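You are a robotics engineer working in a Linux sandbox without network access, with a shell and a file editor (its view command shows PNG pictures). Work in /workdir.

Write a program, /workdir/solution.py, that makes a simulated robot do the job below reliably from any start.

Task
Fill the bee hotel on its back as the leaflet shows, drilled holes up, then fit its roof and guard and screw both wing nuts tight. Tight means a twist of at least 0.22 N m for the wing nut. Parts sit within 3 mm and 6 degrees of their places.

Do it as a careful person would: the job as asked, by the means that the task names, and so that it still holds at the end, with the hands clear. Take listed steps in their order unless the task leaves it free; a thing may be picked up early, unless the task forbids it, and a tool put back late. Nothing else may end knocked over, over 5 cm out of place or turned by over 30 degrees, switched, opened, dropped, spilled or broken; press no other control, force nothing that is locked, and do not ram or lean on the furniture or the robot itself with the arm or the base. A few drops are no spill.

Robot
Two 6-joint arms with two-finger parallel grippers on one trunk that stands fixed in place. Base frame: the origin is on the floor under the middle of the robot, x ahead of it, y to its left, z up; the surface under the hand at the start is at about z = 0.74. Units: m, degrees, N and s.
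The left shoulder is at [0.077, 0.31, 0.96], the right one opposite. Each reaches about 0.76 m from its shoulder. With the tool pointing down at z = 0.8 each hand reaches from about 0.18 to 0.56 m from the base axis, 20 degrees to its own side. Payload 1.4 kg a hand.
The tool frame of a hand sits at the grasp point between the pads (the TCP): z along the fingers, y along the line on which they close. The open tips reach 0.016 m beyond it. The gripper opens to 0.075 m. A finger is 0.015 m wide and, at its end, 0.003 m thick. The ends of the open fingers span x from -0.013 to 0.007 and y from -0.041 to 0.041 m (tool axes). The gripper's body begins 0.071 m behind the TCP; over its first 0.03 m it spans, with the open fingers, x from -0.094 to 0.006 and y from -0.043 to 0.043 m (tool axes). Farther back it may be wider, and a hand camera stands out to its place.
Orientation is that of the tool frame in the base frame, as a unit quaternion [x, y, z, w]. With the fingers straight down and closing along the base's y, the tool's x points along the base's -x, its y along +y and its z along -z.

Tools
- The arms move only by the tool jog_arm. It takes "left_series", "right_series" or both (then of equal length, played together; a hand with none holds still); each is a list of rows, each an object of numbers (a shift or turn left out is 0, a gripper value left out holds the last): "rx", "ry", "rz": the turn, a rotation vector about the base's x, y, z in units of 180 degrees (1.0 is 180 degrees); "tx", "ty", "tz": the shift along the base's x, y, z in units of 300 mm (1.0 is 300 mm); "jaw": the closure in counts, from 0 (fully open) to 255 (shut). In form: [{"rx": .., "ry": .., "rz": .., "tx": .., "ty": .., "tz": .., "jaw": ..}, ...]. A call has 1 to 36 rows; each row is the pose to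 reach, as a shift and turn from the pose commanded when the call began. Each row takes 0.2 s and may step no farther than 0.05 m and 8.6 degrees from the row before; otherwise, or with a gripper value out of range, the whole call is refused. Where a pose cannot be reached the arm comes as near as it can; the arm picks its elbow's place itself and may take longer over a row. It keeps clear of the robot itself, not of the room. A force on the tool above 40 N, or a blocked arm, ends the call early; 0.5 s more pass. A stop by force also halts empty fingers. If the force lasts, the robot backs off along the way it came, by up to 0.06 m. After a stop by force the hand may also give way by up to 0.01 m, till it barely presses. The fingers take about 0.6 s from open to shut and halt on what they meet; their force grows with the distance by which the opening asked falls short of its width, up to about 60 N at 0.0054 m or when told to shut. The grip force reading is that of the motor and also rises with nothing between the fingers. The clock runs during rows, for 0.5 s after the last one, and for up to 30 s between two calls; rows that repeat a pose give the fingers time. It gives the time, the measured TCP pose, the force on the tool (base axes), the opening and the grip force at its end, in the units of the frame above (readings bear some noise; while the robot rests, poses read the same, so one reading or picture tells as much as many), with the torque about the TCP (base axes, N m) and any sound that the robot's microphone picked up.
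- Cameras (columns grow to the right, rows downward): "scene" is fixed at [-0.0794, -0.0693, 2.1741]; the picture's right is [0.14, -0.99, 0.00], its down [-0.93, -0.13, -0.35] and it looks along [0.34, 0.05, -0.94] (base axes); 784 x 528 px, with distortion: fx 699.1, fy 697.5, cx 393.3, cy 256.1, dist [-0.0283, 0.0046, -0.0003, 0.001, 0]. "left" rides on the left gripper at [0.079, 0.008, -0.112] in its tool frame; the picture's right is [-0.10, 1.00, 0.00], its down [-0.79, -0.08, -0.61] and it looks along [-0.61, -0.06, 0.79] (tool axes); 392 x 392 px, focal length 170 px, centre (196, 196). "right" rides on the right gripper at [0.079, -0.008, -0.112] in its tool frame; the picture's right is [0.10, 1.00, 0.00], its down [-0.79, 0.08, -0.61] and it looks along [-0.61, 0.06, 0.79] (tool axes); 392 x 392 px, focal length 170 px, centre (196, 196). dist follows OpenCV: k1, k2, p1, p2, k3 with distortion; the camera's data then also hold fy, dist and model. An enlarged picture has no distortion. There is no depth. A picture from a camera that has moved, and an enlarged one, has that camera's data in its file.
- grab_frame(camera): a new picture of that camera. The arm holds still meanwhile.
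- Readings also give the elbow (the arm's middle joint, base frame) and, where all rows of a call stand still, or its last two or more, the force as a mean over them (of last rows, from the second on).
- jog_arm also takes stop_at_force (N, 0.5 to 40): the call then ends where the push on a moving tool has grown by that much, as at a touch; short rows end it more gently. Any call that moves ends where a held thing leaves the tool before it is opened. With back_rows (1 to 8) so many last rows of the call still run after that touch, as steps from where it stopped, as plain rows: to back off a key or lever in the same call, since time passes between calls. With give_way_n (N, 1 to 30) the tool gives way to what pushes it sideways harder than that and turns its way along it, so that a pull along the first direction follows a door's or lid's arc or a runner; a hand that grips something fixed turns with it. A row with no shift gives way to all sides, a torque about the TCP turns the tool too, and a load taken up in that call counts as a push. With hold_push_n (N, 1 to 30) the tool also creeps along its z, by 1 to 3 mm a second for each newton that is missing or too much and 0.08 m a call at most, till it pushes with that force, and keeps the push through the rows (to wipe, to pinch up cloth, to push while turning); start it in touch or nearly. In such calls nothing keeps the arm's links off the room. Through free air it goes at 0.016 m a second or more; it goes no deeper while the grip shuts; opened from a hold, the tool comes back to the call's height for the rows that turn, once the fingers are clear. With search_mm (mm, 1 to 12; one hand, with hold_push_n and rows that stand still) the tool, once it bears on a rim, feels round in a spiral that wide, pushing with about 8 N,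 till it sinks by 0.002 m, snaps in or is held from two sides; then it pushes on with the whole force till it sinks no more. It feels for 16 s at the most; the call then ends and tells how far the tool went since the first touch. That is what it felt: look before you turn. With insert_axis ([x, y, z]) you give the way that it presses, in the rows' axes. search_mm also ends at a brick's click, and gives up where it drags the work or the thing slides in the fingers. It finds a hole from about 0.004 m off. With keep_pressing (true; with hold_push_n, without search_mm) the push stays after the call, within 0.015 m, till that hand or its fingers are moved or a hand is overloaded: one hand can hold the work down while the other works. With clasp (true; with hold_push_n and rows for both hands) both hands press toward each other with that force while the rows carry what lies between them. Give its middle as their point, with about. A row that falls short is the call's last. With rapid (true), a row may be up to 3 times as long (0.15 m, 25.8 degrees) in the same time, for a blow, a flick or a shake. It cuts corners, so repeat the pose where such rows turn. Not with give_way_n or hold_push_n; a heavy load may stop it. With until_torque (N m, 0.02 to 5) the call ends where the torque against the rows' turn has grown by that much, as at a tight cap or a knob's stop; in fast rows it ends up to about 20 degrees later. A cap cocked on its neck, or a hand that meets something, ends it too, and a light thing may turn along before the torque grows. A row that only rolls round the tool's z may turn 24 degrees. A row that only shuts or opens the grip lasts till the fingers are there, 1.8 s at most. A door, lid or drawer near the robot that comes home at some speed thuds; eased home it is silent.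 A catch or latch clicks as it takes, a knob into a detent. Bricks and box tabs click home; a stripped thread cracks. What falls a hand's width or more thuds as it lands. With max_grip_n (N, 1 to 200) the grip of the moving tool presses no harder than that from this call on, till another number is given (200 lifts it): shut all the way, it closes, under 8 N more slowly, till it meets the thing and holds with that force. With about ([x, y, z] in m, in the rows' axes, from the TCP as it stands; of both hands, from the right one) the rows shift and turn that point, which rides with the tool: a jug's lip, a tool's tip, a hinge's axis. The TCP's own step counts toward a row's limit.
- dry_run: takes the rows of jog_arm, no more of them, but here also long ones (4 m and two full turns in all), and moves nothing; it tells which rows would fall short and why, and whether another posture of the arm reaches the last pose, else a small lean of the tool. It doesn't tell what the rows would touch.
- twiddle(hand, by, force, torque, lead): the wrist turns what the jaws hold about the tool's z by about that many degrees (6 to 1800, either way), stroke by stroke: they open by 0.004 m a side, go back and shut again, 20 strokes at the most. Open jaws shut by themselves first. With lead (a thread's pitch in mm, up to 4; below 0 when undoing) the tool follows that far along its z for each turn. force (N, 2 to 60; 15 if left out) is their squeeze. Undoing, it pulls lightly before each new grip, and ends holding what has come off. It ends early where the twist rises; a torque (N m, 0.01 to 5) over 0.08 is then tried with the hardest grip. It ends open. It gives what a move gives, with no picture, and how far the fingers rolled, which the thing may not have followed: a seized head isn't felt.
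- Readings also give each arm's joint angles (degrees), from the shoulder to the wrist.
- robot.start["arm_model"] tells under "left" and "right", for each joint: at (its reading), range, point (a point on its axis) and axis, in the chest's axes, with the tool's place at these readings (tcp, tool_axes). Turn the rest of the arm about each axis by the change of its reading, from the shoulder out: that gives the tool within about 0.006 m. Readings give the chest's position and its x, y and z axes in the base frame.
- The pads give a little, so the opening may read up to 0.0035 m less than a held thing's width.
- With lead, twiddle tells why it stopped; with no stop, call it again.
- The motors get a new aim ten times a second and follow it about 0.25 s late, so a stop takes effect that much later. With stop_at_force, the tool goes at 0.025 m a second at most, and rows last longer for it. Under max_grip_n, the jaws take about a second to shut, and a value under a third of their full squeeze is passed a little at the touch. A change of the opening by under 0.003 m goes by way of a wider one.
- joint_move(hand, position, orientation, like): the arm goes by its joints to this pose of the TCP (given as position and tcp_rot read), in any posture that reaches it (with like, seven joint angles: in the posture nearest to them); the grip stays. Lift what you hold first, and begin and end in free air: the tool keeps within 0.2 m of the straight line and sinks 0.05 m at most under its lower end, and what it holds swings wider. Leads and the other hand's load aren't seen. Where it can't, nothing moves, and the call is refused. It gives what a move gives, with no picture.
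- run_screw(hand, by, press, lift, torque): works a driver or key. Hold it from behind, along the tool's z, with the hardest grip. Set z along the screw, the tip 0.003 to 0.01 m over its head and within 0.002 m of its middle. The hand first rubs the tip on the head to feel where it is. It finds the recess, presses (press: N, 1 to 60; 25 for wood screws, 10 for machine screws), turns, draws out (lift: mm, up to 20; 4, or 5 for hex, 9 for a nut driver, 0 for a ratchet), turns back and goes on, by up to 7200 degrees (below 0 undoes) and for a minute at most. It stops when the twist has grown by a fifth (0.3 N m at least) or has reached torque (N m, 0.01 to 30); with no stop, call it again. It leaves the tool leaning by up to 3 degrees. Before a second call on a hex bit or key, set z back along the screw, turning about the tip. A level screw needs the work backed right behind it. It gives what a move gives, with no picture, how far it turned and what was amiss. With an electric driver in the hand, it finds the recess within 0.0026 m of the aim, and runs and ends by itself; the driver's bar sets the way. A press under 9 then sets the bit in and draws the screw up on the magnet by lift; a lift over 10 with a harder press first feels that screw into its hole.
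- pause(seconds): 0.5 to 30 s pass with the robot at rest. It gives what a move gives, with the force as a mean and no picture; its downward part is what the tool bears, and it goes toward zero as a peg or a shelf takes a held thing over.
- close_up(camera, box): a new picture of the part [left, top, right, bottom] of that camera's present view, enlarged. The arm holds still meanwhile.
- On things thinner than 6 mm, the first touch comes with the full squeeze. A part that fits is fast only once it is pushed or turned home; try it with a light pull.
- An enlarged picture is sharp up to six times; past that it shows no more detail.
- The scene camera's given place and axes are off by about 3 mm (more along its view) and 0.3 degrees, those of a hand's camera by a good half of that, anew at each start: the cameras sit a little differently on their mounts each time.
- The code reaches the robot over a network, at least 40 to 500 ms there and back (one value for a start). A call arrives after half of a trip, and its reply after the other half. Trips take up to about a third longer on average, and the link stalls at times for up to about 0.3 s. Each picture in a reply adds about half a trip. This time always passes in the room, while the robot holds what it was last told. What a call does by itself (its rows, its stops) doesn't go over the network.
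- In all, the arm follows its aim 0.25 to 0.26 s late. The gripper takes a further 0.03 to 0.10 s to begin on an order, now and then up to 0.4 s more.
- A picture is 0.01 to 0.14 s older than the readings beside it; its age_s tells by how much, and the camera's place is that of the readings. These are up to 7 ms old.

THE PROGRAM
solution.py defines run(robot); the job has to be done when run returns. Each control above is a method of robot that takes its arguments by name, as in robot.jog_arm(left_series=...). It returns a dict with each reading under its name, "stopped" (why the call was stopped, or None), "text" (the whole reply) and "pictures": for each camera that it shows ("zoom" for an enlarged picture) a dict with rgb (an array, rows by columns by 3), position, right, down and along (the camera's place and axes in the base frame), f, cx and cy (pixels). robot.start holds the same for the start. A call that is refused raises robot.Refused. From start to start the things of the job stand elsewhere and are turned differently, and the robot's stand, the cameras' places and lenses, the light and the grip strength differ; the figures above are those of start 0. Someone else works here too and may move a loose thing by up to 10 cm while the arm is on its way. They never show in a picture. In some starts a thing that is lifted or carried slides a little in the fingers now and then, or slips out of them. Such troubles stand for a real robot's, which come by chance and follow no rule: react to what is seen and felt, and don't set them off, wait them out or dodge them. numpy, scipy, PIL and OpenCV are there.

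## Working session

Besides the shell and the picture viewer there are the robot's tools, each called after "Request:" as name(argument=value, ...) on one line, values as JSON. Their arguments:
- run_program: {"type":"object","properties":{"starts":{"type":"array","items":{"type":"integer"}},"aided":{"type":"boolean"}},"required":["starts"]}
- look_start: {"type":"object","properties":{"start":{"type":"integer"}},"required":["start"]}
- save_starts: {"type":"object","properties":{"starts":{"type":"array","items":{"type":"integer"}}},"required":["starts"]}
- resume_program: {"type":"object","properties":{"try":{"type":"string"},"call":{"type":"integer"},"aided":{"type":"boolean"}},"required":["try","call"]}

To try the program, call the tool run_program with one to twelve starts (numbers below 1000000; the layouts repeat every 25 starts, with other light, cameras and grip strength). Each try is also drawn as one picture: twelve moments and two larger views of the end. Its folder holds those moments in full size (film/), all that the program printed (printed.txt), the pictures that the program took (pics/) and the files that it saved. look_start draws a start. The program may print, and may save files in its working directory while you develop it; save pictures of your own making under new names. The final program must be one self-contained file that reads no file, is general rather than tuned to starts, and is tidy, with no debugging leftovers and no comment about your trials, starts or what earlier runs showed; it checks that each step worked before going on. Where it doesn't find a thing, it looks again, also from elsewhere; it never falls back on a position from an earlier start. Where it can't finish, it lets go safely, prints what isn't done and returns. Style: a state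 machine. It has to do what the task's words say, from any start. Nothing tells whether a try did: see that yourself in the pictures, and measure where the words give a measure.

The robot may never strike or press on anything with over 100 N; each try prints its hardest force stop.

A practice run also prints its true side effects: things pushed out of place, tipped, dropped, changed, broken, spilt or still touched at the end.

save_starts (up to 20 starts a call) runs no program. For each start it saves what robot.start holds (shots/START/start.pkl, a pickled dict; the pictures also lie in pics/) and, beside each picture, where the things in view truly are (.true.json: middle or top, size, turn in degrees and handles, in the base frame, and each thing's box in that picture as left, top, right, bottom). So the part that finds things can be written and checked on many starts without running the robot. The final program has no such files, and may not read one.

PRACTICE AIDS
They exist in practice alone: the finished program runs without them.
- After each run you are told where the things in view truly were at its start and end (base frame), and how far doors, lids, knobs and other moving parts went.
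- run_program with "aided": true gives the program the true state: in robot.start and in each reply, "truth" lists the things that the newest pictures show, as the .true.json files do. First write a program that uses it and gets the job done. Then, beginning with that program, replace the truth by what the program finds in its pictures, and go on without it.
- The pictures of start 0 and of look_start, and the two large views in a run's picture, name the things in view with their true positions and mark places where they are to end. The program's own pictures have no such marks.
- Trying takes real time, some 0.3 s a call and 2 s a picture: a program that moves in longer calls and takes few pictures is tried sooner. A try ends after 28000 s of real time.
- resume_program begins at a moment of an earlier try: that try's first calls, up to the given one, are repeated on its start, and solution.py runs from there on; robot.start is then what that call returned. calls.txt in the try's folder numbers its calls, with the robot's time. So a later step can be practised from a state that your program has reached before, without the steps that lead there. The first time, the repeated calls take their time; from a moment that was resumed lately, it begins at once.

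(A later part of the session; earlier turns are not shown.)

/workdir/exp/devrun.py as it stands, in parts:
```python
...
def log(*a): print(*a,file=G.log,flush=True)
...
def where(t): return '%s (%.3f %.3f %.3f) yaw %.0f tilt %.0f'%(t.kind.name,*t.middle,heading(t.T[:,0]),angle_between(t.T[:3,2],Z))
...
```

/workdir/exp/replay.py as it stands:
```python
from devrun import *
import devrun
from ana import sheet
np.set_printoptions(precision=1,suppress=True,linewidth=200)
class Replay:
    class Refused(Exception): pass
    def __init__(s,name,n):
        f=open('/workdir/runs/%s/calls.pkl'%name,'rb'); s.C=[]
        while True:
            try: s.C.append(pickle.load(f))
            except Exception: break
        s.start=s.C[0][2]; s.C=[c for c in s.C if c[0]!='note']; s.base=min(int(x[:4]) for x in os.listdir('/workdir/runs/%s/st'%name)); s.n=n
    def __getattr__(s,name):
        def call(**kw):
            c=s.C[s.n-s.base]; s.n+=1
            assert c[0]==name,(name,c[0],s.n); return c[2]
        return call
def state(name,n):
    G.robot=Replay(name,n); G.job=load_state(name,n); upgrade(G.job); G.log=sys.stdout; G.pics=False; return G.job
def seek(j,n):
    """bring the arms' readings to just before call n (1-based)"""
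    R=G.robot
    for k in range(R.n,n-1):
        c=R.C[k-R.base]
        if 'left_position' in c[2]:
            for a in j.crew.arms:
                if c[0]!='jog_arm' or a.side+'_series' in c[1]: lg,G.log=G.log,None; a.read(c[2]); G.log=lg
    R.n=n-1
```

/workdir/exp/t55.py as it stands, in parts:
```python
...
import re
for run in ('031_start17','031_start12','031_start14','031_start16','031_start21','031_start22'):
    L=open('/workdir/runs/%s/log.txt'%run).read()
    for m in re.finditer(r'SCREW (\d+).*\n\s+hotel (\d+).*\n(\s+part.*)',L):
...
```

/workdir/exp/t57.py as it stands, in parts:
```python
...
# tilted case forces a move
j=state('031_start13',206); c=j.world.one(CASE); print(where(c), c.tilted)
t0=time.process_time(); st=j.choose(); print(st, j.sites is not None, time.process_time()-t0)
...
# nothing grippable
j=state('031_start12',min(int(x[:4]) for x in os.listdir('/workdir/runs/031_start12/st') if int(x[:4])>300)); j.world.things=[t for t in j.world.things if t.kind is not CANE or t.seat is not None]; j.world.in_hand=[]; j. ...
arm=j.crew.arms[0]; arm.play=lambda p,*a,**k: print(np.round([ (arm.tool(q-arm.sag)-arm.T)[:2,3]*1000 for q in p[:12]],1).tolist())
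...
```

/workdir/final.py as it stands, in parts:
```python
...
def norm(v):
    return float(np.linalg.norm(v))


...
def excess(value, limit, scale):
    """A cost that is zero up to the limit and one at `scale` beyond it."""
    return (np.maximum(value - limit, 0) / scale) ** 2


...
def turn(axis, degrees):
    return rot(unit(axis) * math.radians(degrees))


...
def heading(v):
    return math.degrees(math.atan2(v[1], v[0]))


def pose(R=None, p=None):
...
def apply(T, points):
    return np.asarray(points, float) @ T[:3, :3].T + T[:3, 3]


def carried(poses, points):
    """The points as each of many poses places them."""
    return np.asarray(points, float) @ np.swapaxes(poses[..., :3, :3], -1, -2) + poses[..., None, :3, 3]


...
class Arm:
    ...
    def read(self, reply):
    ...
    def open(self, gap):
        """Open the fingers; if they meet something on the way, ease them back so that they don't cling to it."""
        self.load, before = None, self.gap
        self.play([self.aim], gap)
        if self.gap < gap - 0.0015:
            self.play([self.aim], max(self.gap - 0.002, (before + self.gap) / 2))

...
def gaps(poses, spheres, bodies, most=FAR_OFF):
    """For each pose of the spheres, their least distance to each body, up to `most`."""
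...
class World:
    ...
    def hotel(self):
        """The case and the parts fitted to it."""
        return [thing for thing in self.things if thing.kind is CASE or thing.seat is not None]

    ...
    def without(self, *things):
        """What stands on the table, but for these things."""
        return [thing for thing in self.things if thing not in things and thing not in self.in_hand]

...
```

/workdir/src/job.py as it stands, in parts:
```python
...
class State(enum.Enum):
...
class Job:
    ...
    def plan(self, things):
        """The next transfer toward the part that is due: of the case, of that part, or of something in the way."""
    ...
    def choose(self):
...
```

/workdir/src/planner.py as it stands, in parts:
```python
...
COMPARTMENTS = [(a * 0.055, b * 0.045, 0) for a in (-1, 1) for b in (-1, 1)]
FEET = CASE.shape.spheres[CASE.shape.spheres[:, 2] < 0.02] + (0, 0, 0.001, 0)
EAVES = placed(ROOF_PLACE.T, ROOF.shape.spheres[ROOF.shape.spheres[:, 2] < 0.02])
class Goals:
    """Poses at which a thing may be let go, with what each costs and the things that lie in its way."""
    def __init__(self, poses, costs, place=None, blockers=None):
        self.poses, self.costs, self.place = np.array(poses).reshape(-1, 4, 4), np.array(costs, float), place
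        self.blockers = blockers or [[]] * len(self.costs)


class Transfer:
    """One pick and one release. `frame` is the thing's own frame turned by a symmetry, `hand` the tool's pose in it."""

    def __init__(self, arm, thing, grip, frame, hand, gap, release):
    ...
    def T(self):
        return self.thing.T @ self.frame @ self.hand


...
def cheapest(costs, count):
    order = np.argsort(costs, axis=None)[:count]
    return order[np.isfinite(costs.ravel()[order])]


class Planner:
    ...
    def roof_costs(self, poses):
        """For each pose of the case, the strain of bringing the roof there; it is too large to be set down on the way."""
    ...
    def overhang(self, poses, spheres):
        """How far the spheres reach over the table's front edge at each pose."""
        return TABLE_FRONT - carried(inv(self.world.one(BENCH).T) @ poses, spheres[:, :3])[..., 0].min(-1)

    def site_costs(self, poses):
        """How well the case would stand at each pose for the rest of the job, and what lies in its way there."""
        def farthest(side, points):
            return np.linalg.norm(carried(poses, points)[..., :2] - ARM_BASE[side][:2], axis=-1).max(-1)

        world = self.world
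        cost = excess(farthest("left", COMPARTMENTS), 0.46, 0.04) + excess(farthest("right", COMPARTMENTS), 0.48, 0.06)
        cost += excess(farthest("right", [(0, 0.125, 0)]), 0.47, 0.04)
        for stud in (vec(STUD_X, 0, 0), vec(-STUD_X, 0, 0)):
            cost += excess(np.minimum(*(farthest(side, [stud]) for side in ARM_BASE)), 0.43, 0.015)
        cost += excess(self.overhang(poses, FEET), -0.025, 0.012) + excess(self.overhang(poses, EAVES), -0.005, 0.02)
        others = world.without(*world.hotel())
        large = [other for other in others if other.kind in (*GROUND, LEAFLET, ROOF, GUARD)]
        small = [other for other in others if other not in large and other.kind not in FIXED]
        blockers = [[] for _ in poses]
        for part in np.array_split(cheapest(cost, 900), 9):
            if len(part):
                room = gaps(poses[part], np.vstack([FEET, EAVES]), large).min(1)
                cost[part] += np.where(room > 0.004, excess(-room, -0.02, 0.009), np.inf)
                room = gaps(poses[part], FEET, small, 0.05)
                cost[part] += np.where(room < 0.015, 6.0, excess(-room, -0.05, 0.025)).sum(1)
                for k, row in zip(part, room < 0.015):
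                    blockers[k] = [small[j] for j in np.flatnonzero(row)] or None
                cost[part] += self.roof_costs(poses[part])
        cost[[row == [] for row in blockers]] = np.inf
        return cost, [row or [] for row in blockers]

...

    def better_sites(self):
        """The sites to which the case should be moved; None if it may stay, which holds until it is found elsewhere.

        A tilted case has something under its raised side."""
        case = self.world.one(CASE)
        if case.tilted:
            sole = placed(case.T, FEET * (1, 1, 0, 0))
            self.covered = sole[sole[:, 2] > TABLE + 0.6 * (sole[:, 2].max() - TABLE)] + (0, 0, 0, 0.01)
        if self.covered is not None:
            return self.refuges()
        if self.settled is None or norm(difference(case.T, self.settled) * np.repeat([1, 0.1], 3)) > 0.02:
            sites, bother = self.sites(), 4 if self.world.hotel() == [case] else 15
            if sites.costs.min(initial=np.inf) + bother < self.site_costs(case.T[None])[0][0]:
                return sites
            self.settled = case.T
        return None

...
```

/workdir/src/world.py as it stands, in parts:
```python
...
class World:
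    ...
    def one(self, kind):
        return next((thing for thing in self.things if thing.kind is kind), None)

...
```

```bash
cd /workdir && python - <<'E'
s=open('src/planner.py').read()
a=s.index('    def site_costs('); b=s.index('    def better_sites(')
s=s[:a]+'''    def footing(self, poses, outline):
        """What the room costs the case at each pose, and the small things that would first have to go.

        The outline has to keep clear of the large things."""
        others = self.world.without(*self.world.hotel())
        large = [other for other in others if other.kind in (*GROUND, LEAFLET, ROOF, GUARD)]
        small = [other for other in others if other not in large and other.kind not in FIXED]
        costs, blockers = [], []
        for part in np.array_split(poses, len(poses) // 100 + 1) if len(poses) else ():
            firm, soft = gaps(part, outline, large).min(1), gaps(part, FEET, small, 0.05)
            costs += list(np.where(firm > 0.004, excess(-firm, -0.02, 0.009), np.inf)
                          + np.where(soft < 0.015, 6.0, excess(-soft, -0.05, 0.025)).sum(1))
            blockers += [[small[k] for k in np.flatnonzero(row)] for row in soft < 0.015]
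        return np.array(costs), blockers

    def site_goals(self, poses):
        """How well the case would stand at the poses for the rest of the job."""
        def farthest(side, points):
            return np.linalg.norm(carried(poses, points)[..., :2] - ARM_BASE[side][:2], axis=-1).max(-1)

        cost = excess(farthest("left", COMPARTMENTS), 0.46, 0.04) + excess(farthest("right", COMPARTMENTS), 0.48, 0.06)
        cost += excess(farthest("right", [(0, 0.125, 0)]), 0.47, 0.04)
        for stud in (vec(STUD_X, 0, 0), vec(-STUD_X, 0, 0)):
            cost += excess(np.minimum(*(farthest(side, [stud]) for side in ARM_BASE)), 0.43, 0.015)
        cost += excess(self.overhang(poses, FEET), -0.025, 0.012) + excess(self.overhang(poses, EAVES), -0.005, 0.02)
        room, blockers = self.footing(poses, np.vstack([FEET, EAVES]))
        roof = np.concatenate([self.roof_costs(part) for part in np.array_split(poses, len(poses) // 100 + 1)])
        return Goals(poses, cost + room + roof, None, blockers)

    def sites(self):
        """The best poses for the case in the lane between the tray and the parts board."""
        case, bench = self.world.one(CASE), self.world.one(BENCH)
        lane = [(x, y, 0) for x in np.arange(-0.11, 0.03, 0.015) for y in np.arange(-0.345, -0.23, 0.015)]
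        turns = np.array([turn(Z, heading(bench.T[:, 0]) + yaw) for yaw in range(0, 360, 30)])
        poses = np.array([pose(R, (*point[:2], TABLE)) for R in turns for point in apply(bench.T, lane)])
        return self.site_goals(poses).best(60, 1 - poses[:, :3, 0] @ case.T[:3, 0])

    def refuges(self):
        """Free poses near the case that keep it off the balls in `covered`, where something has to be got at."""
        case, steps = self.world.one(CASE), np.arange(-0.16, 0.161, 0.016)
        poses = np.array([pose(turn(Z, heading(case.T[:, 0]) + yaw), (*(case.T[:2, 3] + (x, y)), TABLE))
                          for x in steps for y in steps for yaw in (0, -30, 30, -60, 60)])
        beyond = np.abs((self.covered[:, :3] - poses[:, None, :3, 3]) @ poses[:, :3, :3]) - CASE.shape.half
        poses = poses[(beyond.max(2) > self.covered[:, 3]).all(1) & (self.overhang(poses, FEET) < -0.01)]
        room, blockers = self.footing(poses, FEET)
        return Goals(poses, room, None, blockers).best(60, 30 * np.linalg.norm(poses[:, :3, 3] - case.T[:3, 3], axis=1))

'''+s[b:]
s=s.replace('self.site_costs(case.T[None])[0][0]','self.site_goals(case.T[None]).costs[0]')
s=s.replace('''        self.blockers = blockers or [[]] * len(self.costs)
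''','''        self.blockers = blockers or [[]] * len(self.costs)

    def best(self, count, bias):
        chosen = cheapest(self.costs + bias, count)
        return Goals(self.poses[chosen], self.costs[chosen], self.place, [self.blockers[k] for k in chosen])
''')
open('src/planner.py','w').write(s)
E
cat > exp/t58.py <<'E'
from replay import *
j=state('031_start13',206); c=j.world.one(CASE); p=j.planner
t0=time.process_time(); st=j.choose(); print(st, j.sites is not None, time.process_time()-t0); s=j.sites
print(s and (s.costs[:5],[(np.round(T[:2,3]*1000),round(heading(T[:,0]))) for T in s.poses[:4]]))
for run in ('031_start13','031_start12','031_start16','031_start21'):
    L=open('/workdir/runs/%s/log.txt'%run).read(); n=int(L[L.index('CHOOSE'):].split()[1]); j=state(run,n); t0=time.process_time(); j.state=State.INSPECT; j.plan(None); print(time.process_time()-t0)
    print('  was',[l for l in L.split('\n') if l.startswith('    plan')][0].strip())
E
python exp/t58.py; grep -n "site_costs" -r src exp/devrun.py
```

```text
    plan l birch log (0.596 0.025 0.769) yaw 0 tilt 0 r0.60 lean 35 skew 0 gap 72 -> spot (0.45 0.31) yaw 0 tilt 0 lean 35 cost 11.0 0.5s
State.INSPECT True 0.4900013980000001
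(array([6. , 6. , 6.1, 6.1, 6.4]), [(array([523.,   3.]), 60), (array([523.,   3.]), 150), (array([523., -13.]), 150), (array([523., -13.]), 120)])
    plan r drilled block (0.327 -0.017 0.769) yaw 148 tilt 0 r0.39 lean 5 skew 0 gap 51 -> spot (0.33 -0.59) yaw -135 tilt 0 lean 5 cost 9.1 0.4s
0.3967350949999999
  was plan r drilled block (0.327 -0.017 0.769) yaw 148 tilt 0 r0.39 lean 5 skew 0 gap 51 -> spot (0.33 -0.59) yaw -135 tilt 0 lean 5 cost 9.1 0.4s
    plan r case (0.483 -0.079 0.787) yaw 80 tilt 0 r0.48 lean 0 skew 0 gap 38 -> spot (0.38 -0.05) yaw 90 tilt 0 lean 0 cost 21.1 0.3s
0.28210572599999995
  was plan r case (0.483 -0.079 0.787) yaw 80 tilt 0 r0.48 lean 0 skew 0 gap 38 -> spot (0.38 -0.05) yaw 90 tilt 0 lean 0 cost 21.1 0.2s
    plan r nesting tube (0.271 -0.088 0.769) yaw 0 tilt 0 r0.30 lean 0 skew 0 gap 46 -> spot (0.37 -0.58) yaw -45 tilt 0 lean 0 cost 9.4 0.4s
0.38960123899999966
  was plan r nesting tube (0.271 -0.088 0.769) yaw 0 tilt 0 r0.30 lean 0 skew 0 gap 46 -> spot (0.37 -0.58) yaw -45 tilt 0 lean 0 cost 9.4 0.4s
    plan r nesting tube (0.363 -0.065 0.769) yaw -0 tilt 0 r0.38 lean 10 skew 0 gap 46 -> spot (0.32 -0.55) yaw -45 tilt 0 lean 10 cost 9.6 0.8s
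0.7643339789999999
  was plan r nesting tube (0.363 -0.065 0.769) yaw -0 tilt 0 r0.38 lean 10 skew 0 gap 46 -> spot (0.32 -0.55) yaw -45 tilt 0 lean 10 cost 9.6 0.7sgrep: src/__pycache__/planner.cpython-313.pyc: binary file matches
```

```bash
cd /workdir && rm -rf src_032 && cp -r src src_032 && rm -f STOP && rm -rf runs/02[0-7]_start*/pics runs/01*_start*/pics 2>/dev/null
```

```text
(no output)
```

Request:
run_program(starts=[38,40,42,45,100,101,102,103,104,105,107,108])

```text
start 38: the program ran to its end; ended at 2407 s after 1093 calls; force stops 0; side effects: none; picture: runs/032_start38/film.png
truly, at the start (base frame, m): hotel case middle [0.467, 0.002, 0.787], turned -90.0 degrees; long divider middle [0.605, 0.34, 0.777], turned -90.0 degrees; short divider middle [0.55, 0.34, 0.777], turned -90.0 degrees; bamboo cane middle [0.397, 0.115, 0.763], turned -54.0 degrees; bamboo cane middle [0.426, 0.464, 0.769], turned 21.0 degrees; bamboo cane middle [0.467, 0.178, 0.777], turned 179.0 degrees; bamboo cane middle [0.28, 0.453, 0.769], turned 41.0 degrees; bamboo cane middle [0.312, 0.514, 0.769], turned 101.0 degrees; bamboo cane middle [0.286, 0.255, 0.748], turned -92.0 degrees; nesting tube middle [0.519, 0.179, 0.777], turned 129.0 degrees; nesting tube middle [0.678, 0.319, 0.769], turned -34.0 degrees; nesting tube middle [0.407, 0.505, 0.769], turned 4.0 degrees; nesting tube middle [0.285, 0.347, 0.769], turned 176.0 degrees; drilled block middle [0.761, 0.27, 0.769], turned 37.0 degrees; drilled block middle [0.326, -0.017, 0.769], turned -32.0 degrees; birch log middle [0.594, 0.024, 0.769], turned -86.0 degrees
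truly, at the end (base frame, m): hotel case middle [0.391, -0.007, 0.787], turned -119.0 degrees; long divider middle [0.387, -0.005, 0.781], turned -119.0 degrees; short divider middle [0.387, -0.004, 0.781], turned 151.0 degrees; bamboo cane middle [0.365, 0.049, 0.781], turned 147.0 degrees; bamboo cane middle [0.389, 0.036, 0.781], turned 154.0 degrees; bamboo cane middle [0.399, 0.054, 0.781], turned 74.0 degrees; nesting tube middle [0.416, -0.044, 0.781], turned 115.0 degrees; nesting tube middle [0.393, -0.03, 0.781], turned -71.0 degrees; drilled block middle [0.334, -0.036, 0.781], turned 61.0 degrees; drilled block middle [0.351, -0.007, 0.781], turned -119.0 degrees; birch log middle [0.431, 0.014, 0.781], turned -115.0 degrees; gable roof middle [0.48, -0.057, 0.783], turned -119.0 degrees; mesh guard middle [0.387, -0.004, 0.824], turned 61.0 degrees; wing nut middle [0.425, 0.064, 0.83], turned -19.0 degrees; wing nut middle [0.349, -0.073, 0.83], turned -78.0 degrees; kitchen scale middle [0.1, 0.858, 0.919], turned 0.0 degrees
The bee hotel is filled, and its roof, guard and nuts are on.

start 40: the program ran to its end; ended at 2984 s after 1393 calls; force stops 0; side effects: none; picture: runs/032_start40/film.png
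truly, at the start (base frame, m): hotel case middle [0.442, -0.119, 0.787], turned -100.0 degrees; long divider middle [0.555, 0.24, 0.777], turned -90.0 degrees; short divider middle [0.5, 0.24, 0.777], turned -90.0 degrees; bamboo cane middle [0.313, 0.077, 0.777], turned 36.0 degrees; bamboo cane middle [0.5, 0.126, 0.777], turned 24.0 degrees; bamboo cane middle [0.537, 0.009, 0.769], turned -39.0 degrees; bamboo cane middle [0.264, 0.003, 0.769], turned -31.0 degrees; bamboo cane middle [0.447, 0.403, 0.769], turned 92.0 degrees; bamboo cane middle [0.485, 0.01, 0.769], turned 3.0 degrees; nesting tube middle [0.573, 0.134, 0.777], turned 132.0 degrees; nesting tube middle [0.697, 0.25, 0.769], turned -122.0 degrees; nesting tube middle [0.625, 0.211, 0.751], turned 88.0 degrees; nesting tube middle [0.273, 0.391, 0.769], turned -47.0 degrees; drilled block middle [0.546, 0.393, 0.769], turned 172.0 degrees; drilled block middle [0.292, -0.054, 0.769], turned -115.0 degrees; birch log middle [0.374, 0.053, 0.777], turned -111.0 degrees
truly, at the end (base frame, m): hotel case middle [0.342, -0.1, 0.787], turned -120.0 degrees; long divider middle [0.338, -0.098, 0.781], turned -120.0 degrees; short divider middle [0.338, -0.098, 0.781], turned -30.0 degrees; bamboo cane middle [0.341, -0.058, 0.781], turned 26.0 degrees; bamboo cane middle [0.307, -0.063, 0.781], turned -7.0 degrees; bamboo cane middle [0.328, -0.026, 0.781], turned -27.0 degrees; bamboo cane middle [0.331, -0.076, 0.781], turned -16.0 degrees; bamboo cane middle [0.317, -0.045, 0.781], turned -52.0 degrees; nesting tube middle [0.379, 0.457, 0.769], turned 80.0 degrees; nesting tube middle [0.697, 0.25, 0.769], turned -122.0 degrees; nesting tube middle [0.625, 0.211, 0.751], turned 88.0 degrees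; nesting tube middle [0.347, -0.138, 0.788], turned 168.0 degrees; drilled block middle [0.546, 0.393, 0.769], turned 172.0 degrees; drilled block middle [0.285, -0.617, 0.769], turned -120.0 degrees; birch log middle [0.374, 0.053, 0.777], turned -111.0 degrees; gable roof middle [0.549, -0.462, 0.791], turned 70.0 degrees
survey: stopped in row 17 (right hand): the arm was blocked; the commanded pose is now the measured one
carry: the nesting tube did not go in
carry: the nesting tube did not go in
carry: the nesting tube did not go in
carry: right hand out of reach, approached as far as the arm can
carry: the nesting tube did not go in
carry: the nesting tube did not go in
carry: the nesting tube did not go in
carry: the nesting tube did not go in
carry: the nesting tube did not go in
carry: the nesting tube did not go in
carry: the nesting tube did not go in
Not done: 4 x nesting tube, 2 x drilled block, 1 x birch log, 1 x roof, 1 x guard, 2 x wing nut.

start 42: the program ran to its end; ended at 1995 s after 991 calls; force stops 0; side effects: none; picture: runs/032_start42/film.png
truly, at the start (base frame, m): hotel case middle [0.526, 0.005, 0.787], turned -87.0 degrees; long divider middle [0.655, 0.34, 0.777], turned -90.0 degrees; short divider middle [0.6, 0.34, 0.777], turned -90.0 degrees; bamboo cane middle [0.528, 0.506, 0.769], turned 65.0 degrees; bamboo cane middle [0.379, 0.0, 0.769], turned -132.0 degrees; bamboo cane middle [0.403, 0.066, 0.769], turned 12.0 degrees; bamboo cane middle [0.445, 0.17, 0.777], turned -72.0 degrees; bamboo cane middle [0.532, 0.438, 0.777], turned -24.0 degrees; bamboo cane middle [0.516, 0.148, 0.777], turned -180.0 degrees; nesting tube middle [0.513, 0.392, 0.777], turned -1.0 degrees; nesting tube middle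 [0.529, 0.21, 0.777], turned 54.0 degrees; nesting tube middle [0.334, 0.392, 0.769], turned -14.0 degrees; nesting tube middle [0.449, 0.291, 0.777], turned 47.0 degrees; drilled block middle [0.359, 0.467, 0.769], turned -156.0 degrees; drilled block middle [0.618, 0.199, 0.777], turned -45.0 degrees; birch log middle [0.383, 0.281, 0.777], turned -80.0 degrees
truly, at the end (base frame, m): hotel case middle [0.412, -0.007, 0.787], turned -90.0 degrees; long divider middle [0.408, -0.007, 0.781], turned 90.0 degrees; short divider middle [0.407, -0.007, 0.781], turned 180.0 degrees; bamboo cane middle [0.363, 0.051, 0.781], turned 97.0 degrees; bamboo cane middle [0.391, 0.008, 0.781], turned -124.0 degrees; bamboo cane middle [0.39, 0.05, 0.781], turned 97.0 degrees; bamboo cane middle [0.39, 0.029, 0.781], turned -104.0 degrees; bamboo cane middle [0.363, 0.029, 0.781], turned -145.0 degrees; bamboo cane middle [0.363, 0.008, 0.781], turned -150.0 degrees; nesting tube middle [0.424, -0.06, 0.781], turned -46.0 degrees; nesting tube middle [0.424, -0.028, 0.781], turned 37.0 degrees; nesting tube middle [0.451, -0.059, 0.781], turned -54.0 degrees; nesting tube middle [0.452, -0.028, 0.781], turned 17.0 degrees; drilled block middle [0.376, -0.025, 0.781], turned 90.0 degrees; drilled block middle [0.375, -0.06, 0.781], turned -90.0 degrees; birch log middle [0.439, 0.029, 0.781], turned -95.0 degrees
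carry: the roof did not go in
The bee hotel is filled, and its roof, guard and nuts are on.

start 45: the program ran to its end; ended at 2449 s after 1071 calls; force stops 0; side effects: none; picture: runs/032_start45/film.png
truly, at the start (base frame, m): hotel case middle [0.425, 0.045, 0.787], turned -90.0 degrees; long divider middle [0.555, 0.39, 0.777], turned -90.0 degrees; short divider middle [0.5, 0.39, 0.777], turned -90.0 degrees; bamboo cane middle [0.471, 0.159, 0.769], turned 4.0 degrees; bamboo cane middle [0.277, 0.246, 0.777], turned 8.0 degrees; bamboo cane middle [0.431, 0.16, 0.748], turned 1.0 degrees; bamboo cane middle [0.233, 0.336, 0.769], turned -112.0 degrees; bamboo cane middle [0.236, 0.304, 0.748], turned 88.0 degrees; bamboo cane middle [0.538, 0.18, 0.769], turned -55.0 degrees; nesting tube middle [0.581, 0.271, 0.777], turned -171.0 degrees; nesting tube middle [0.254, 0.162, 0.769], turned 35.0 degrees; nesting tube middle [0.498, 0.282, 0.777], turned 165.0 degrees; nesting tube middle [0.369, 0.163, 0.769], turned -89.0 degrees; drilled block middle [0.397, 0.578, 0.769], turned -39.0 degrees; drilled block middle [0.454, 0.355, 0.777], turned -128.0 degrees; birch log middle [0.265, 0.065, 0.769], turned -63.0 degrees
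truly, at the end (base frame, m): hotel case middle [0.31, 0.042, 0.787], turned -90.0 degrees; long divider middle [0.305, 0.042, 0.781], turned -90.0 degrees; short divider middle [0.305, 0.042, 0.781], turned 180.0 degrees; bamboo cane middle [0.288, 0.078, 0.781], turned -4.0 degrees; bamboo cane middle [0.287, 0.057, 0.781], turned 7.0 degrees; bamboo cane middle [0.26, 0.079, 0.781], turned -173.0 degrees; bamboo cane middle [0.288, 0.1, 0.781], turned -143.0 degrees; bamboo cane middle [0.261, 0.1, 0.781], turned 67.0 degrees; bamboo cane middle [0.262, 0.058, 0.781], turned -127.0 degrees; nesting tube middle [0.323, 0.021, 0.781], turned 99.0 degrees; nesting tube middle [0.322, -0.01, 0.781], turned -24.0 degrees; nesting tube middle [0.35, -0.011, 0.781], turned 165.0 degrees; nesting tube middle [0.349, 0.021, 0.781], turned -134.0 degrees; drilled block middle [0.275, 0.023, 0.781], turned -90.0 degrees; drilled block middle [0.274, -0.011, 0.781], turned -90.0 degrees; birch log middle [0.334, 0.078, 0.781], turned -34.0 degrees
carry: the roof did not go in
carry: the roof did not go in
carry: the roof did not go in
The bee hotel is filled, and its roof, guard and nuts are on.

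start 100: the program ran to its end; ended at 1791 s after 1063 calls; force stops 0; side effects: none; picture: runs/032_start100/film.png
truly, at the start (base frame, m): hotel case middle [0.501, -0.04, 0.787], turned 89.0 degrees; long divider middle [0.603, 0.288, 0.777], turned -90.0 degrees; short divider middle [0.548, 0.289, 0.777], turned -90.0 degrees; bamboo cane middle [0.505, 0.112, 0.777], turned 65.0 degrees; bamboo cane middle [0.37, 0.192, 0.777], turned 174.0 degrees; bamboo cane middle [0.409, 0.056, 0.748], turned -180.0 degrees; bamboo cane middle [0.383, 0.272, 0.777], turned 92.0 degrees; bamboo cane middle [0.311, 0.429, 0.769], turned 45.0 degrees; bamboo cane middle [0.412, 0.136, 0.777], turned 176.0 degrees; nesting tube middle [0.507, 0.26, 0.777], turned -23.0 degrees; nesting tube middle [0.336, 0.338, 0.777], turned 165.0 degrees; nesting tube middle [0.353, 0.491, 0.769], turned -104.0 degrees; nesting tube middle [0.342, -0.076, 0.769], turned 135.0 degrees; drilled block middle [0.471, 0.166, 0.777], turned 64.0 degrees; drilled block middle [0.482, 0.467, 0.769], turned 15.0 degrees; birch log middle [0.724, 0.252, 0.769], turned 136.0 degrees
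truly, at the end (base frame, m): hotel case middle [0.36, -0.08, 0.787], turned 180.0 degrees; long divider middle [0.361, -0.075, 0.781], turned 0.0 degrees; short divider middle [0.361, -0.076, 0.781], turned -90.0 degrees; bamboo cane middle [0.398, -0.058, 0.781], turned 63.0 degrees; bamboo cane middle [0.418, -0.059, 0.781], turned 155.0 degrees; bamboo cane middle [0.419, -0.031, 0.781], turned -118.0 degrees; bamboo cane middle [0.397, -0.032, 0.781], turned 125.0 degrees; nesting tube middle [0.309, -0.093, 0.781], turned -30.0 degrees; nesting tube middle [0.307, -0.12, 0.781], turned 134.0 degrees; drilled block middle [0.34, -0.044, 0.781], turned 0.0 degrees; birch log middle [0.393, -0.105, 0.781], turned -91.0 degrees; gable roof middle [0.563, -0.285, 0.791], turned -85.0 degrees; mesh guard middle [0.359, -0.345, 0.764], turned -168.0 degrees; wing nut middle [0.441, -0.504, 0.758], turned -42.0 degrees; wing nut middle [0.729, -0.341, 0.75], turned 3.0 degrees; kitchen scale middle [0.1, 0.808, 0.919], turned 0.0 degrees
Not done: 1 x birch log, 1 x roof, 1 x guard, 2 x wing nut.

start 101: the program ran to its end; ended at 2444 s after 1074 calls; force stops 0; side effects: none; picture: runs/032_start101/film.png
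truly, at the start (base frame, m): hotel case middle [0.461, 0.04, 0.787], turned -141.0 degrees; long divider middle [0.555, 0.39, 0.777], turned -90.0 degrees; short divider middle [0.5, 0.39, 0.777], turned -90.0 degrees; bamboo cane middle [0.231, 0.398, 0.769], turned 175.0 degrees; bamboo cane middle [0.376, 0.414, 0.777], turned -21.0 degrees; bamboo cane middle [0.354, 0.368, 0.777], turned 38.0 degrees; bamboo cane middle [0.25, 0.074, 0.769], turned -101.0 degrees; bamboo cane middle [0.416, 0.325, 0.777], turned -105.0 degrees; bamboo cane middle [0.235, 0.351, 0.769], turned -79.0 degrees; nesting tube middle [0.439, 0.236, 0.777], turned 110.0 degrees; nesting tube middle [0.505, 0.521, 0.769], turned 32.0 degrees; nesting tube middle [0.432, 0.441, 0.777], turned -156.0 degrees; nesting tube middle [0.69, 0.41, 0.769], turned 117.0 degrees; drilled block middle [0.549, 0.251, 0.777], turned 144.0 degrees; drilled block middle [0.371, 0.499, 0.776], turned -34.0 degrees; birch log middle [0.67, 0.325, 0.769], turned 106.0 degrees
truly, at the end (base frame, m): hotel case middle [0.373, 0.055, 0.787], turned -121.0 degrees; long divider middle [0.37, 0.057, 0.781], turned -121.0 degrees; short divider middle [0.37, 0.057, 0.781], turned 149.0 degrees; bamboo cane middle [0.363, 0.079, 0.781], turned 149.0 degrees; bamboo cane middle [0.373, 0.097, 0.781], turned -52.0 degrees; bamboo cane middle [0.384, 0.115, 0.781], turned 22.0 degrees; bamboo cane middle [0.361, 0.13, 0.781], turned -52.0 degrees; bamboo cane middle [0.35, 0.112, 0.781], turned -128.0 degrees; nesting tube middle [0.381, -0.011, 0.781], turned 93.0 degrees; nesting tube middle [0.397, 0.017, 0.781], turned 157.0 degrees; drilled block middle [0.334, 0.057, 0.781], turned 59.0 degrees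; birch log middle [0.413, 0.074, 0.781], turned 60.0 degrees; gable roof middle [0.462, 0.002, 0.783], turned -121.0 degrees; mesh guard middle [0.37, 0.058, 0.824], turned -121.0 degrees; wing nut middle [0.329, -0.01, 0.83], turned -75.0 degrees; wing nut middle [0.41, 0.125, 0.83], turned -68.0 degrees
carry: the short divider left the fingers
inspect: left hand out of reach, approached as far as the arm can
pick: the drilled block left the fingers
The bee hotel is filled, and its roof, guard and nuts are on.

start 102: the program ran to its end; ended at 2498 s after 1038 calls; force stops 0; side effects: none; picture: runs/032_start102/film.png
truly, at the start (base frame, m): hotel case middle [0.477, 0.046, 0.787], turned -104.0 degrees; long divider middle [0.605, 0.39, 0.777], turned -90.0 degrees; short divider middle [0.55, 0.39, 0.777], turned -90.0 degrees; bamboo cane middle [0.477, 0.578, 0.769], turned 101.0 degrees; bamboo cane middle [0.579, 0.458, 0.777], turned -5.0 degrees; bamboo cane middle [0.282, 0.34, 0.769], turned -152.0 degrees; bamboo cane middle [0.329, 0.131, 0.769], turned 19.0 degrees; bamboo cane middle [0.301, 0.252, 0.769], turned 119.0 degrees; bamboo cane middle [0.514, 0.399, 0.777], turned -91.0 degrees; nesting tube middle [0.361, 0.532, 0.751], turned 180.0 degrees; nesting tube middle [0.342, 0.066, 0.769], turned -178.0 degrees; nesting tube middle [0.48, 0.529, 0.751], turned 173.0 degrees; nesting tube middle [0.339, 0.301, 0.777], turned 128.0 degrees; drilled block middle [0.569, 0.586, 0.769], turned 55.0 degrees; drilled block middle [0.667, 0.322, 0.769], turned 139.0 degrees; birch log middle [0.565, 0.231, 0.777], turned -25.0 degrees
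truly, at the end (base frame, m): hotel case middle [0.406, 0.053, 0.787], turned -120.0 degrees; long divider middle [0.402, 0.056, 0.781], turned 61.0 degrees; short divider middle [0.402, 0.055, 0.781], turned -30.0 degrees; bamboo cane middle [0.371, 0.09, 0.781], turned -37.0 degrees; bamboo cane middle [0.392, 0.127, 0.781], turned 23.0 degrees; bamboo cane middle [0.406, 0.095, 0.781], turned -171.0 degrees; bamboo cane middle [0.382, 0.108, 0.781], turned 25.0 degrees; bamboo cane middle [0.395, 0.077, 0.781], turned 104.0 degrees; bamboo cane middle [0.416, 0.114, 0.781], turned -106.0 degrees; nesting tube middle [0.431, 0.015, 0.781], turned 169.0 degrees; nesting tube middle [0.415, -0.013, 0.781], turned 98.0 degrees; drilled block middle [0.365, 0.053, 0.781], turned -120.0 degrees; drilled block middle [0.348, 0.024, 0.781], turned 60.0 degrees; birch log middle [0.446, 0.072, 0.781], turned -24.0 degrees; gable roof middle [0.496, 0.002, 0.783], turned -120.0 degrees; mesh guard middle [0.402, 0.055, 0.824], turned 61.0 degrees
carry: the long divider did not go in
The bee hotel is filled, and its roof, guard and nuts are on.

start 103: the program ran to its end; ended at 2752 s after 1126 calls; force stops 0; side effects: none; picture: runs/032_start103/film.png
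truly, at the start (base frame, m): hotel case middle [0.475, -0.005, 0.787], turned -90.0 degrees; long divider middle [0.605, 0.34, 0.777], turned -90.0 degrees; short divider middle [0.55, 0.34, 0.777], turned -90.0 degrees; bamboo cane middle [0.368, 0.489, 0.769], turned -175.0 degrees; bamboo cane middle [0.374, 0.419, 0.777], turned 127.0 degrees; bamboo cane middle [0.588, 0.198, 0.777], turned -164.0 degrees; bamboo cane middle [0.675, 0.273, 0.769], turned -116.0 degrees; bamboo cane middle [0.422, 0.359, 0.777], turned 176.0 degrees; bamboo cane middle [0.446, 0.49, 0.769], turned -174.0 degrees; nesting tube middle [0.287, 0.371, 0.769], turned 126.0 degrees; nesting tube middle [0.316, 0.097, 0.769], turned -31.0 degrees; nesting tube middle [0.37, 0.378, 0.777], turned -5.0 degrees; nesting tube middle [0.364, 0.046, 0.769], turned 69.0 degrees; drilled block middle [0.293, 0.449, 0.773], turned 88.0 degrees; drilled block middle [0.393, 0.307, 0.777], turned 57.0 degrees; birch log middle [0.532, 0.223, 0.777], turned 166.0 degrees
truly, at the end (base frame, m): hotel case middle [0.389, 0.002, 0.787], turned 119.0 degrees; long divider middle [0.394, 0.004, 0.781], turned 119.0 degrees; short divider middle [0.394, 0.004, 0.781], turned -151.0 degrees; bamboo cane middle [0.416, -0.001, 0.781], turned -145.0 degrees; bamboo cane middle [0.436, -0.039, 0.781], turned 152.0 degrees; bamboo cane middle [0.45, -0.006, 0.781], turned -143.0 degrees; bamboo cane middle [0.46, -0.025, 0.781], turned -166.0 degrees; bamboo cane middle [0.427, -0.019, 0.781], turned 4.0 degrees; bamboo cane middle [0.439, 0.013, 0.781], turned -31.0 degrees; nesting tube middle [0.345, 0.0, 0.781], turned -91.0 degrees; nesting tube middle [0.368, 0.013, 0.781], turned 173.0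 degrees; birch log middle [0.384, -0.04, 0.781], turned 150.0 degrees; gable roof middle [0.3, -0.048, 0.783], turned 119.0 degrees; mesh guard middle [0.393, 0.003, 0.824], turned 119.0 degrees; wing nut middle [0.431, -0.065, 0.83], turned 107.0 degrees; wing nut middle [0.355, 0.073, 0.83], turned 111.0 degrees
The bee hotel is filled, and its roof, guard and nuts are on.

start 104: the program ran to its end; ended at 2393 s after 1020 calls; force stops 0; side effects: none; picture: runs/032_start104/film.png
truly, at the start (base frame, m): hotel case middle [0.402, 0.036, 0.787], turned -29.0 degrees; long divider middle [0.605, 0.39, 0.777], turned -90.0 degrees; short divider middle [0.55, 0.39, 0.777], turned -90.0 degrees; bamboo cane middle [0.419, 0.578, 0.769], turned -123.0 degrees; bamboo cane middle [0.499, 0.558, 0.769], turned -125.0 degrees; bamboo cane middle [0.376, 0.548, 0.769], turned -74.0 degrees; bamboo cane middle [0.44, 0.178, 0.769], turned -143.0 degrees; bamboo cane middle [0.559, 0.264, 0.777], turned 179.0 degrees; bamboo cane middle [0.514, 0.249, 0.777], turned -108.0 degrees; nesting tube middle [0.492, 0.144, 0.751], turned -178.0 degrees; nesting tube middle [0.43, 0.307, 0.777], turned -69.0 degrees; nesting tube middle [0.274, 0.163, 0.751], turned 125.0 degrees; nesting tube middle [0.702, 0.323, 0.769], turned -172.0 degrees; drilled block middle [0.327, 0.328, 0.777], turned 2.0 degrees; drilled block middle [0.373, 0.435, 0.777], turned 176.0 degrees; birch log middle [0.598, 0.168, 0.773], turned -110.0 degrees
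truly, at the end (base frame, m): hotel case middle [0.364, 0.017, 0.787], turned -89.0 degrees; long divider middle [0.359, 0.017, 0.781], turned -89.0 degrees; short divider middle [0.359, 0.018, 0.781], turned -179.0 degrees; bamboo cane middle [0.341, 0.075, 0.781], turned 170.0 degrees; bamboo cane middle [0.315, 0.074, 0.781], turned -130.0 degrees; bamboo cane middle [0.342, 0.053, 0.781], turned -113.0 degrees; bamboo cane middle [0.342, 0.032, 0.781], turned -113.0 degrees; bamboo cane middle [0.315, 0.053, 0.781], turned 82.0 degrees; bamboo cane middle [0.315, 0.032, 0.781], turned -97.0 degrees; nesting tube middle [0.492, 0.144, 0.751], turned -178.0 degrees; nesting tube middle [0.388, -0.013, 0.788], turned -21.0 degrees; nesting tube middle [0.274, 0.163, 0.751], turned 125.0 degrees; nesting tube middle [0.324, 0.547, 0.769], turned 67.0 degrees; drilled block middle [0.329, 0.328, 0.777], turned 2.0 degrees; drilled block middle [0.375, 0.435, 0.777], turned 175.0 degrees; birch log middle [0.598, 0.169, 0.773], turned -109.0 degrees
carry: the nesting tube did not go in
carry: the nesting tube did not go in
carry: the nesting tube did not go in
carry: the nesting tube did not go in
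carry: the nesting tube did not go in
carry: the nesting tube did not go in
carry: the nesting tube did not go in
carry: the nesting tube did not go in
carry: the nesting tube did not go in
carry: the nesting tube did not go in
carry: the nesting tube did not go in
carry: the nesting tube did not go in
carry: the nesting tube did not go in
Not done: 4 x nesting tube, 2 x drilled block, 1 x birch log, 1 x roof, 1 x guard, 2 x wing nut.

start 105: the program ran to its end; ended at 2618 s after 1235 calls; force stops 0; side effects: none; picture: runs/032_start105/film.png
truly, at the start (base frame, m): hotel case middle [0.392, -0.011, 0.787], turned -122.0 degrees; long divider middle [0.605, 0.34, 0.777], turned -90.0 degrees; short divider middle [0.55, 0.34, 0.777], turned -90.0 degrees; bamboo cane middle [0.294, 0.418, 0.769], turned 139.0 degrees; bamboo cane middle [0.354, 0.392, 0.777], turned -43.0 degrees; bamboo cane middle [0.542, 0.475, 0.748], turned 180.0 degrees; bamboo cane middle [0.614, 0.131, 0.769], turned 103.0 degrees; bamboo cane middle [0.543, 0.228, 0.777], turned -137.0 degrees; bamboo cane middle [0.565, -0.036, 0.769], turned -146.0 degrees; nesting tube middle [0.276, 0.129, 0.751], turned 113.0 degrees; nesting tube middle [0.416, 0.378, 0.777], turned 98.0 degrees; nesting tube middle [0.693, 0.384, 0.769], turned 137.0 degrees; nesting tube middle [0.561, 0.147, 0.777], turned -33.0 degrees; drilled block middle [0.435, 0.489, 0.755], turned 64.0 degrees; drilled block middle [0.474, 0.264, 0.777], turned 149.0 degrees; birch log middle [0.48, 0.196, 0.777], turned -1.0 degrees
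truly, at the end (base frame, m): hotel case middle [0.39, -0.006, 0.787], turned 61.0 degrees; long divider middle [0.394, -0.008, 0.781], turned 61.0 degrees; short divider middle [0.394, -0.008, 0.781], turned 150.0 degrees; bamboo cane middle [0.391, -0.049, 0.781], turned 173.0 degrees; bamboo cane middle [0.402, -0.03, 0.781], turned -14.0 degrees; bamboo cane middle [0.405, -0.08, 0.781], turned 23.0 degrees; bamboo cane middle [0.415, -0.062, 0.781], turned 88.0 degrees; bamboo cane middle [0.381, -0.067, 0.781], turned -142.0 degrees; bamboo cane middle [0.426, -0.043, 0.781], turned -175.0 degrees; nesting tube middle [0.39, 0.018, 0.781], turned 98.0 degrees; nesting tube middle [0.382, 0.059, 0.781], turned 68.0 degrees; nesting tube middle [0.404, 0.047, 0.781], turned 130.0 degrees; nesting tube middle [0.366, 0.032, 0.781], turned -152.0 degrees; drilled block middle [0.446, 0.025, 0.781], turned -120.0 degrees; drilled block middle [0.431, -0.005, 0.781], turned 60.0 degrees; birch log middle [0.349, -0.024, 0.781], turned -1.0 degrees
no view from the side: right hand out of reach, approached as far as the arm can
carry: the long divider did not go in
carry: the roof did not go in
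carry: the roof did not go in
carry: the roof did not go in
carry: the roof did not go in
The bee hotel is filled, and its roof, guard and nuts are on.

start 107: the program ran to its end; ended at 1935 s after 970 calls; force stops 0; side effects: none; picture: runs/032_start107/film.png
truly, at the start (base frame, m): hotel case middle [0.367, -0.019, 0.787], turned -91.0 degrees; long divider middle [0.555, 0.29, 0.777], turned -90.0 degrees; short divider middle [0.5, 0.29, 0.777], turned -90.0 degrees; bamboo cane middle [0.352, 0.181, 0.777], turned 74.0 degrees; bamboo cane middle [0.451, 0.29, 0.777], turned 155.0 degrees; bamboo cane middle [0.468, 0.429, 0.748], turned -179.0 degrees; bamboo cane middle [0.582, 0.203, 0.777], turned 94.0 degrees; bamboo cane middle [0.372, 0.439, 0.769], turned -159.0 degrees; bamboo cane middle [0.553, -0.107, 0.769], turned -127.0 degrees; nesting tube middle [0.371, 0.482, 0.769], turned -19.0 degrees; nesting tube middle [0.25, 0.018, 0.769], turned 111.0 degrees; nesting tube middle [0.566, 0.041, 0.751], turned -5.0 degrees; nesting tube middle [0.679, 0.282, 0.769], turned -114.0 degrees; drilled block middle [0.649, 0.389, 0.769], turned -161.0 degrees; drilled block middle [0.463, 0.122, 0.777], turned 85.0 degrees; birch log middle [0.411, 0.372, 0.777], turned -158.0 degrees
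truly, at the end (base frame, m): hotel case middle [0.367, -0.019, 0.787], turned -91.0 degrees; long divider middle [0.363, -0.019, 0.781], turned -91.0 degrees; short divider middle [0.363, -0.019, 0.781], turned -2.0 degrees; bamboo cane middle [0.346, 0.018, 0.781], turned 82.0 degrees; bamboo cane middle [0.345, -0.003, 0.781], turned 144.0 degrees; bamboo cane middle [0.319, 0.04, 0.781], turned 142.0 degrees; bamboo cane middle [0.319, 0.019, 0.781], turned 112.0 degrees; bamboo cane middle [0.347, 0.039, 0.781], turned 151.0 degrees; bamboo cane middle [0.318, -0.003, 0.781], turned -173.0 degrees; nesting tube middle [0.406, -0.041, 0.781], turned 10.0 degrees; nesting tube middle [0.406, -0.072, 0.781], turned 78.0 degrees; nesting tube middle [0.38, -0.039, 0.781], turned 35.0 degrees; nesting tube middle [0.379, -0.072, 0.781], turned 69.0 degrees; drilled block middle [0.33, -0.038, 0.781], turned 88.0 degrees; birch log middle [0.396, 0.015, 0.781], turned 170.0 degrees; gable roof middle [0.469, -0.023, 0.783], turned -91.0 degrees
pick: right hand out of reach, approached as far as the arm can
The bee hotel is filled, and its roof, guard and nuts are on.

start 108: the program ran to its end; ended at 1212 s after 672 calls; force stops 0; side effects: none; picture: runs/032_start108/film.png
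truly, at the start (base frame, m): hotel case middle [0.493, 0.079, 0.787], turned -91.0 degrees; long divider middle [0.655, 0.39, 0.777], turned -90.0 degrees; short divider middle [0.6, 0.39, 0.777], turned -90.0 degrees; bamboo cane middle [0.44, 0.194, 0.777], turned -167.0 degrees; bamboo cane middle [0.474, 0.484, 0.777], turned -7.0 degrees; bamboo cane middle [0.524, 0.42, 0.777], turned 20.0 degrees; bamboo cane middle [0.459, 0.234, 0.777], turned -139.0 degrees; bamboo cane middle [0.332, 0.352, 0.769], turned -17.0 degrees; bamboo cane middle [0.38, -0.011, 0.769], turned -149.0 degrees; nesting tube middle [0.58, 0.197, 0.777], turned 89.0 degrees; nesting tube middle [0.727, 0.361, 0.769], turned -121.0 degrees; nesting tube middle [0.375, 0.132, 0.769], turned -17.0 degrees; nesting tube middle [0.331, 0.266, 0.769], turned 67.0 degrees; drilled block middle [0.519, 0.253, 0.777], turned 44.0 degrees; drilled block middle [0.539, 0.563, 0.769], turned -110.0 degrees; birch log middle [0.686, 0.015, 0.769], turned -22.0 degrees
truly, at the end (base frame, m): hotel case middle [0.424, 0.057, 0.787], turned 90.0 degrees; long divider middle [0.659, 0.389, 0.764], turned -89.0 degrees; short divider middle [0.601, 0.39, 0.777], turned -90.0 degrees; bamboo cane middle [0.44, 0.194, 0.777], turned -167.0 degrees; bamboo cane middle [0.475, 0.484, 0.777], turned -7.0 degrees; bamboo cane middle [0.525, 0.42, 0.777], turned 20.0 degrees; bamboo cane middle [0.459, 0.234, 0.777], turned -139.0 degrees; bamboo cane middle [0.332, 0.352, 0.769], turned -17.0 degrees; bamboo cane middle [0.392, -0.335, 0.777], turned 126.0 degrees; nesting tube middle [0.58, 0.197, 0.777], turned 89.0 degrees; nesting tube middle [0.727, 0.361, 0.769], turned -121.0 degrees; nesting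 tube middle [0.428, 0.323, 0.777], turned 57.0 degrees; nesting tube middle [0.331, 0.266, 0.769], turned 67.0 degrees; drilled block middle [0.519, 0.253, 0.777], turned 44.0 degrees; drilled block middle [0.539, 0.563, 0.769], turned -110.0 degrees; birch log middle [0.686, 0.015, 0.769], turned -22.0 degrees
pick: the long divider left the fingers
search: left hand out of reach, approached as far as the arm can
pick: the fingers missed the long divider
pick: the fingers missed the long divider
pick: the fingers missed the long divider
Not done: 1 x long divider, 1 x short divider, 6 x bamboo cane, 4 x nesting tube, 2 x drilled block, 1 x birch log, 1 x roof, 1 x guard, 2 x wing nut.
```

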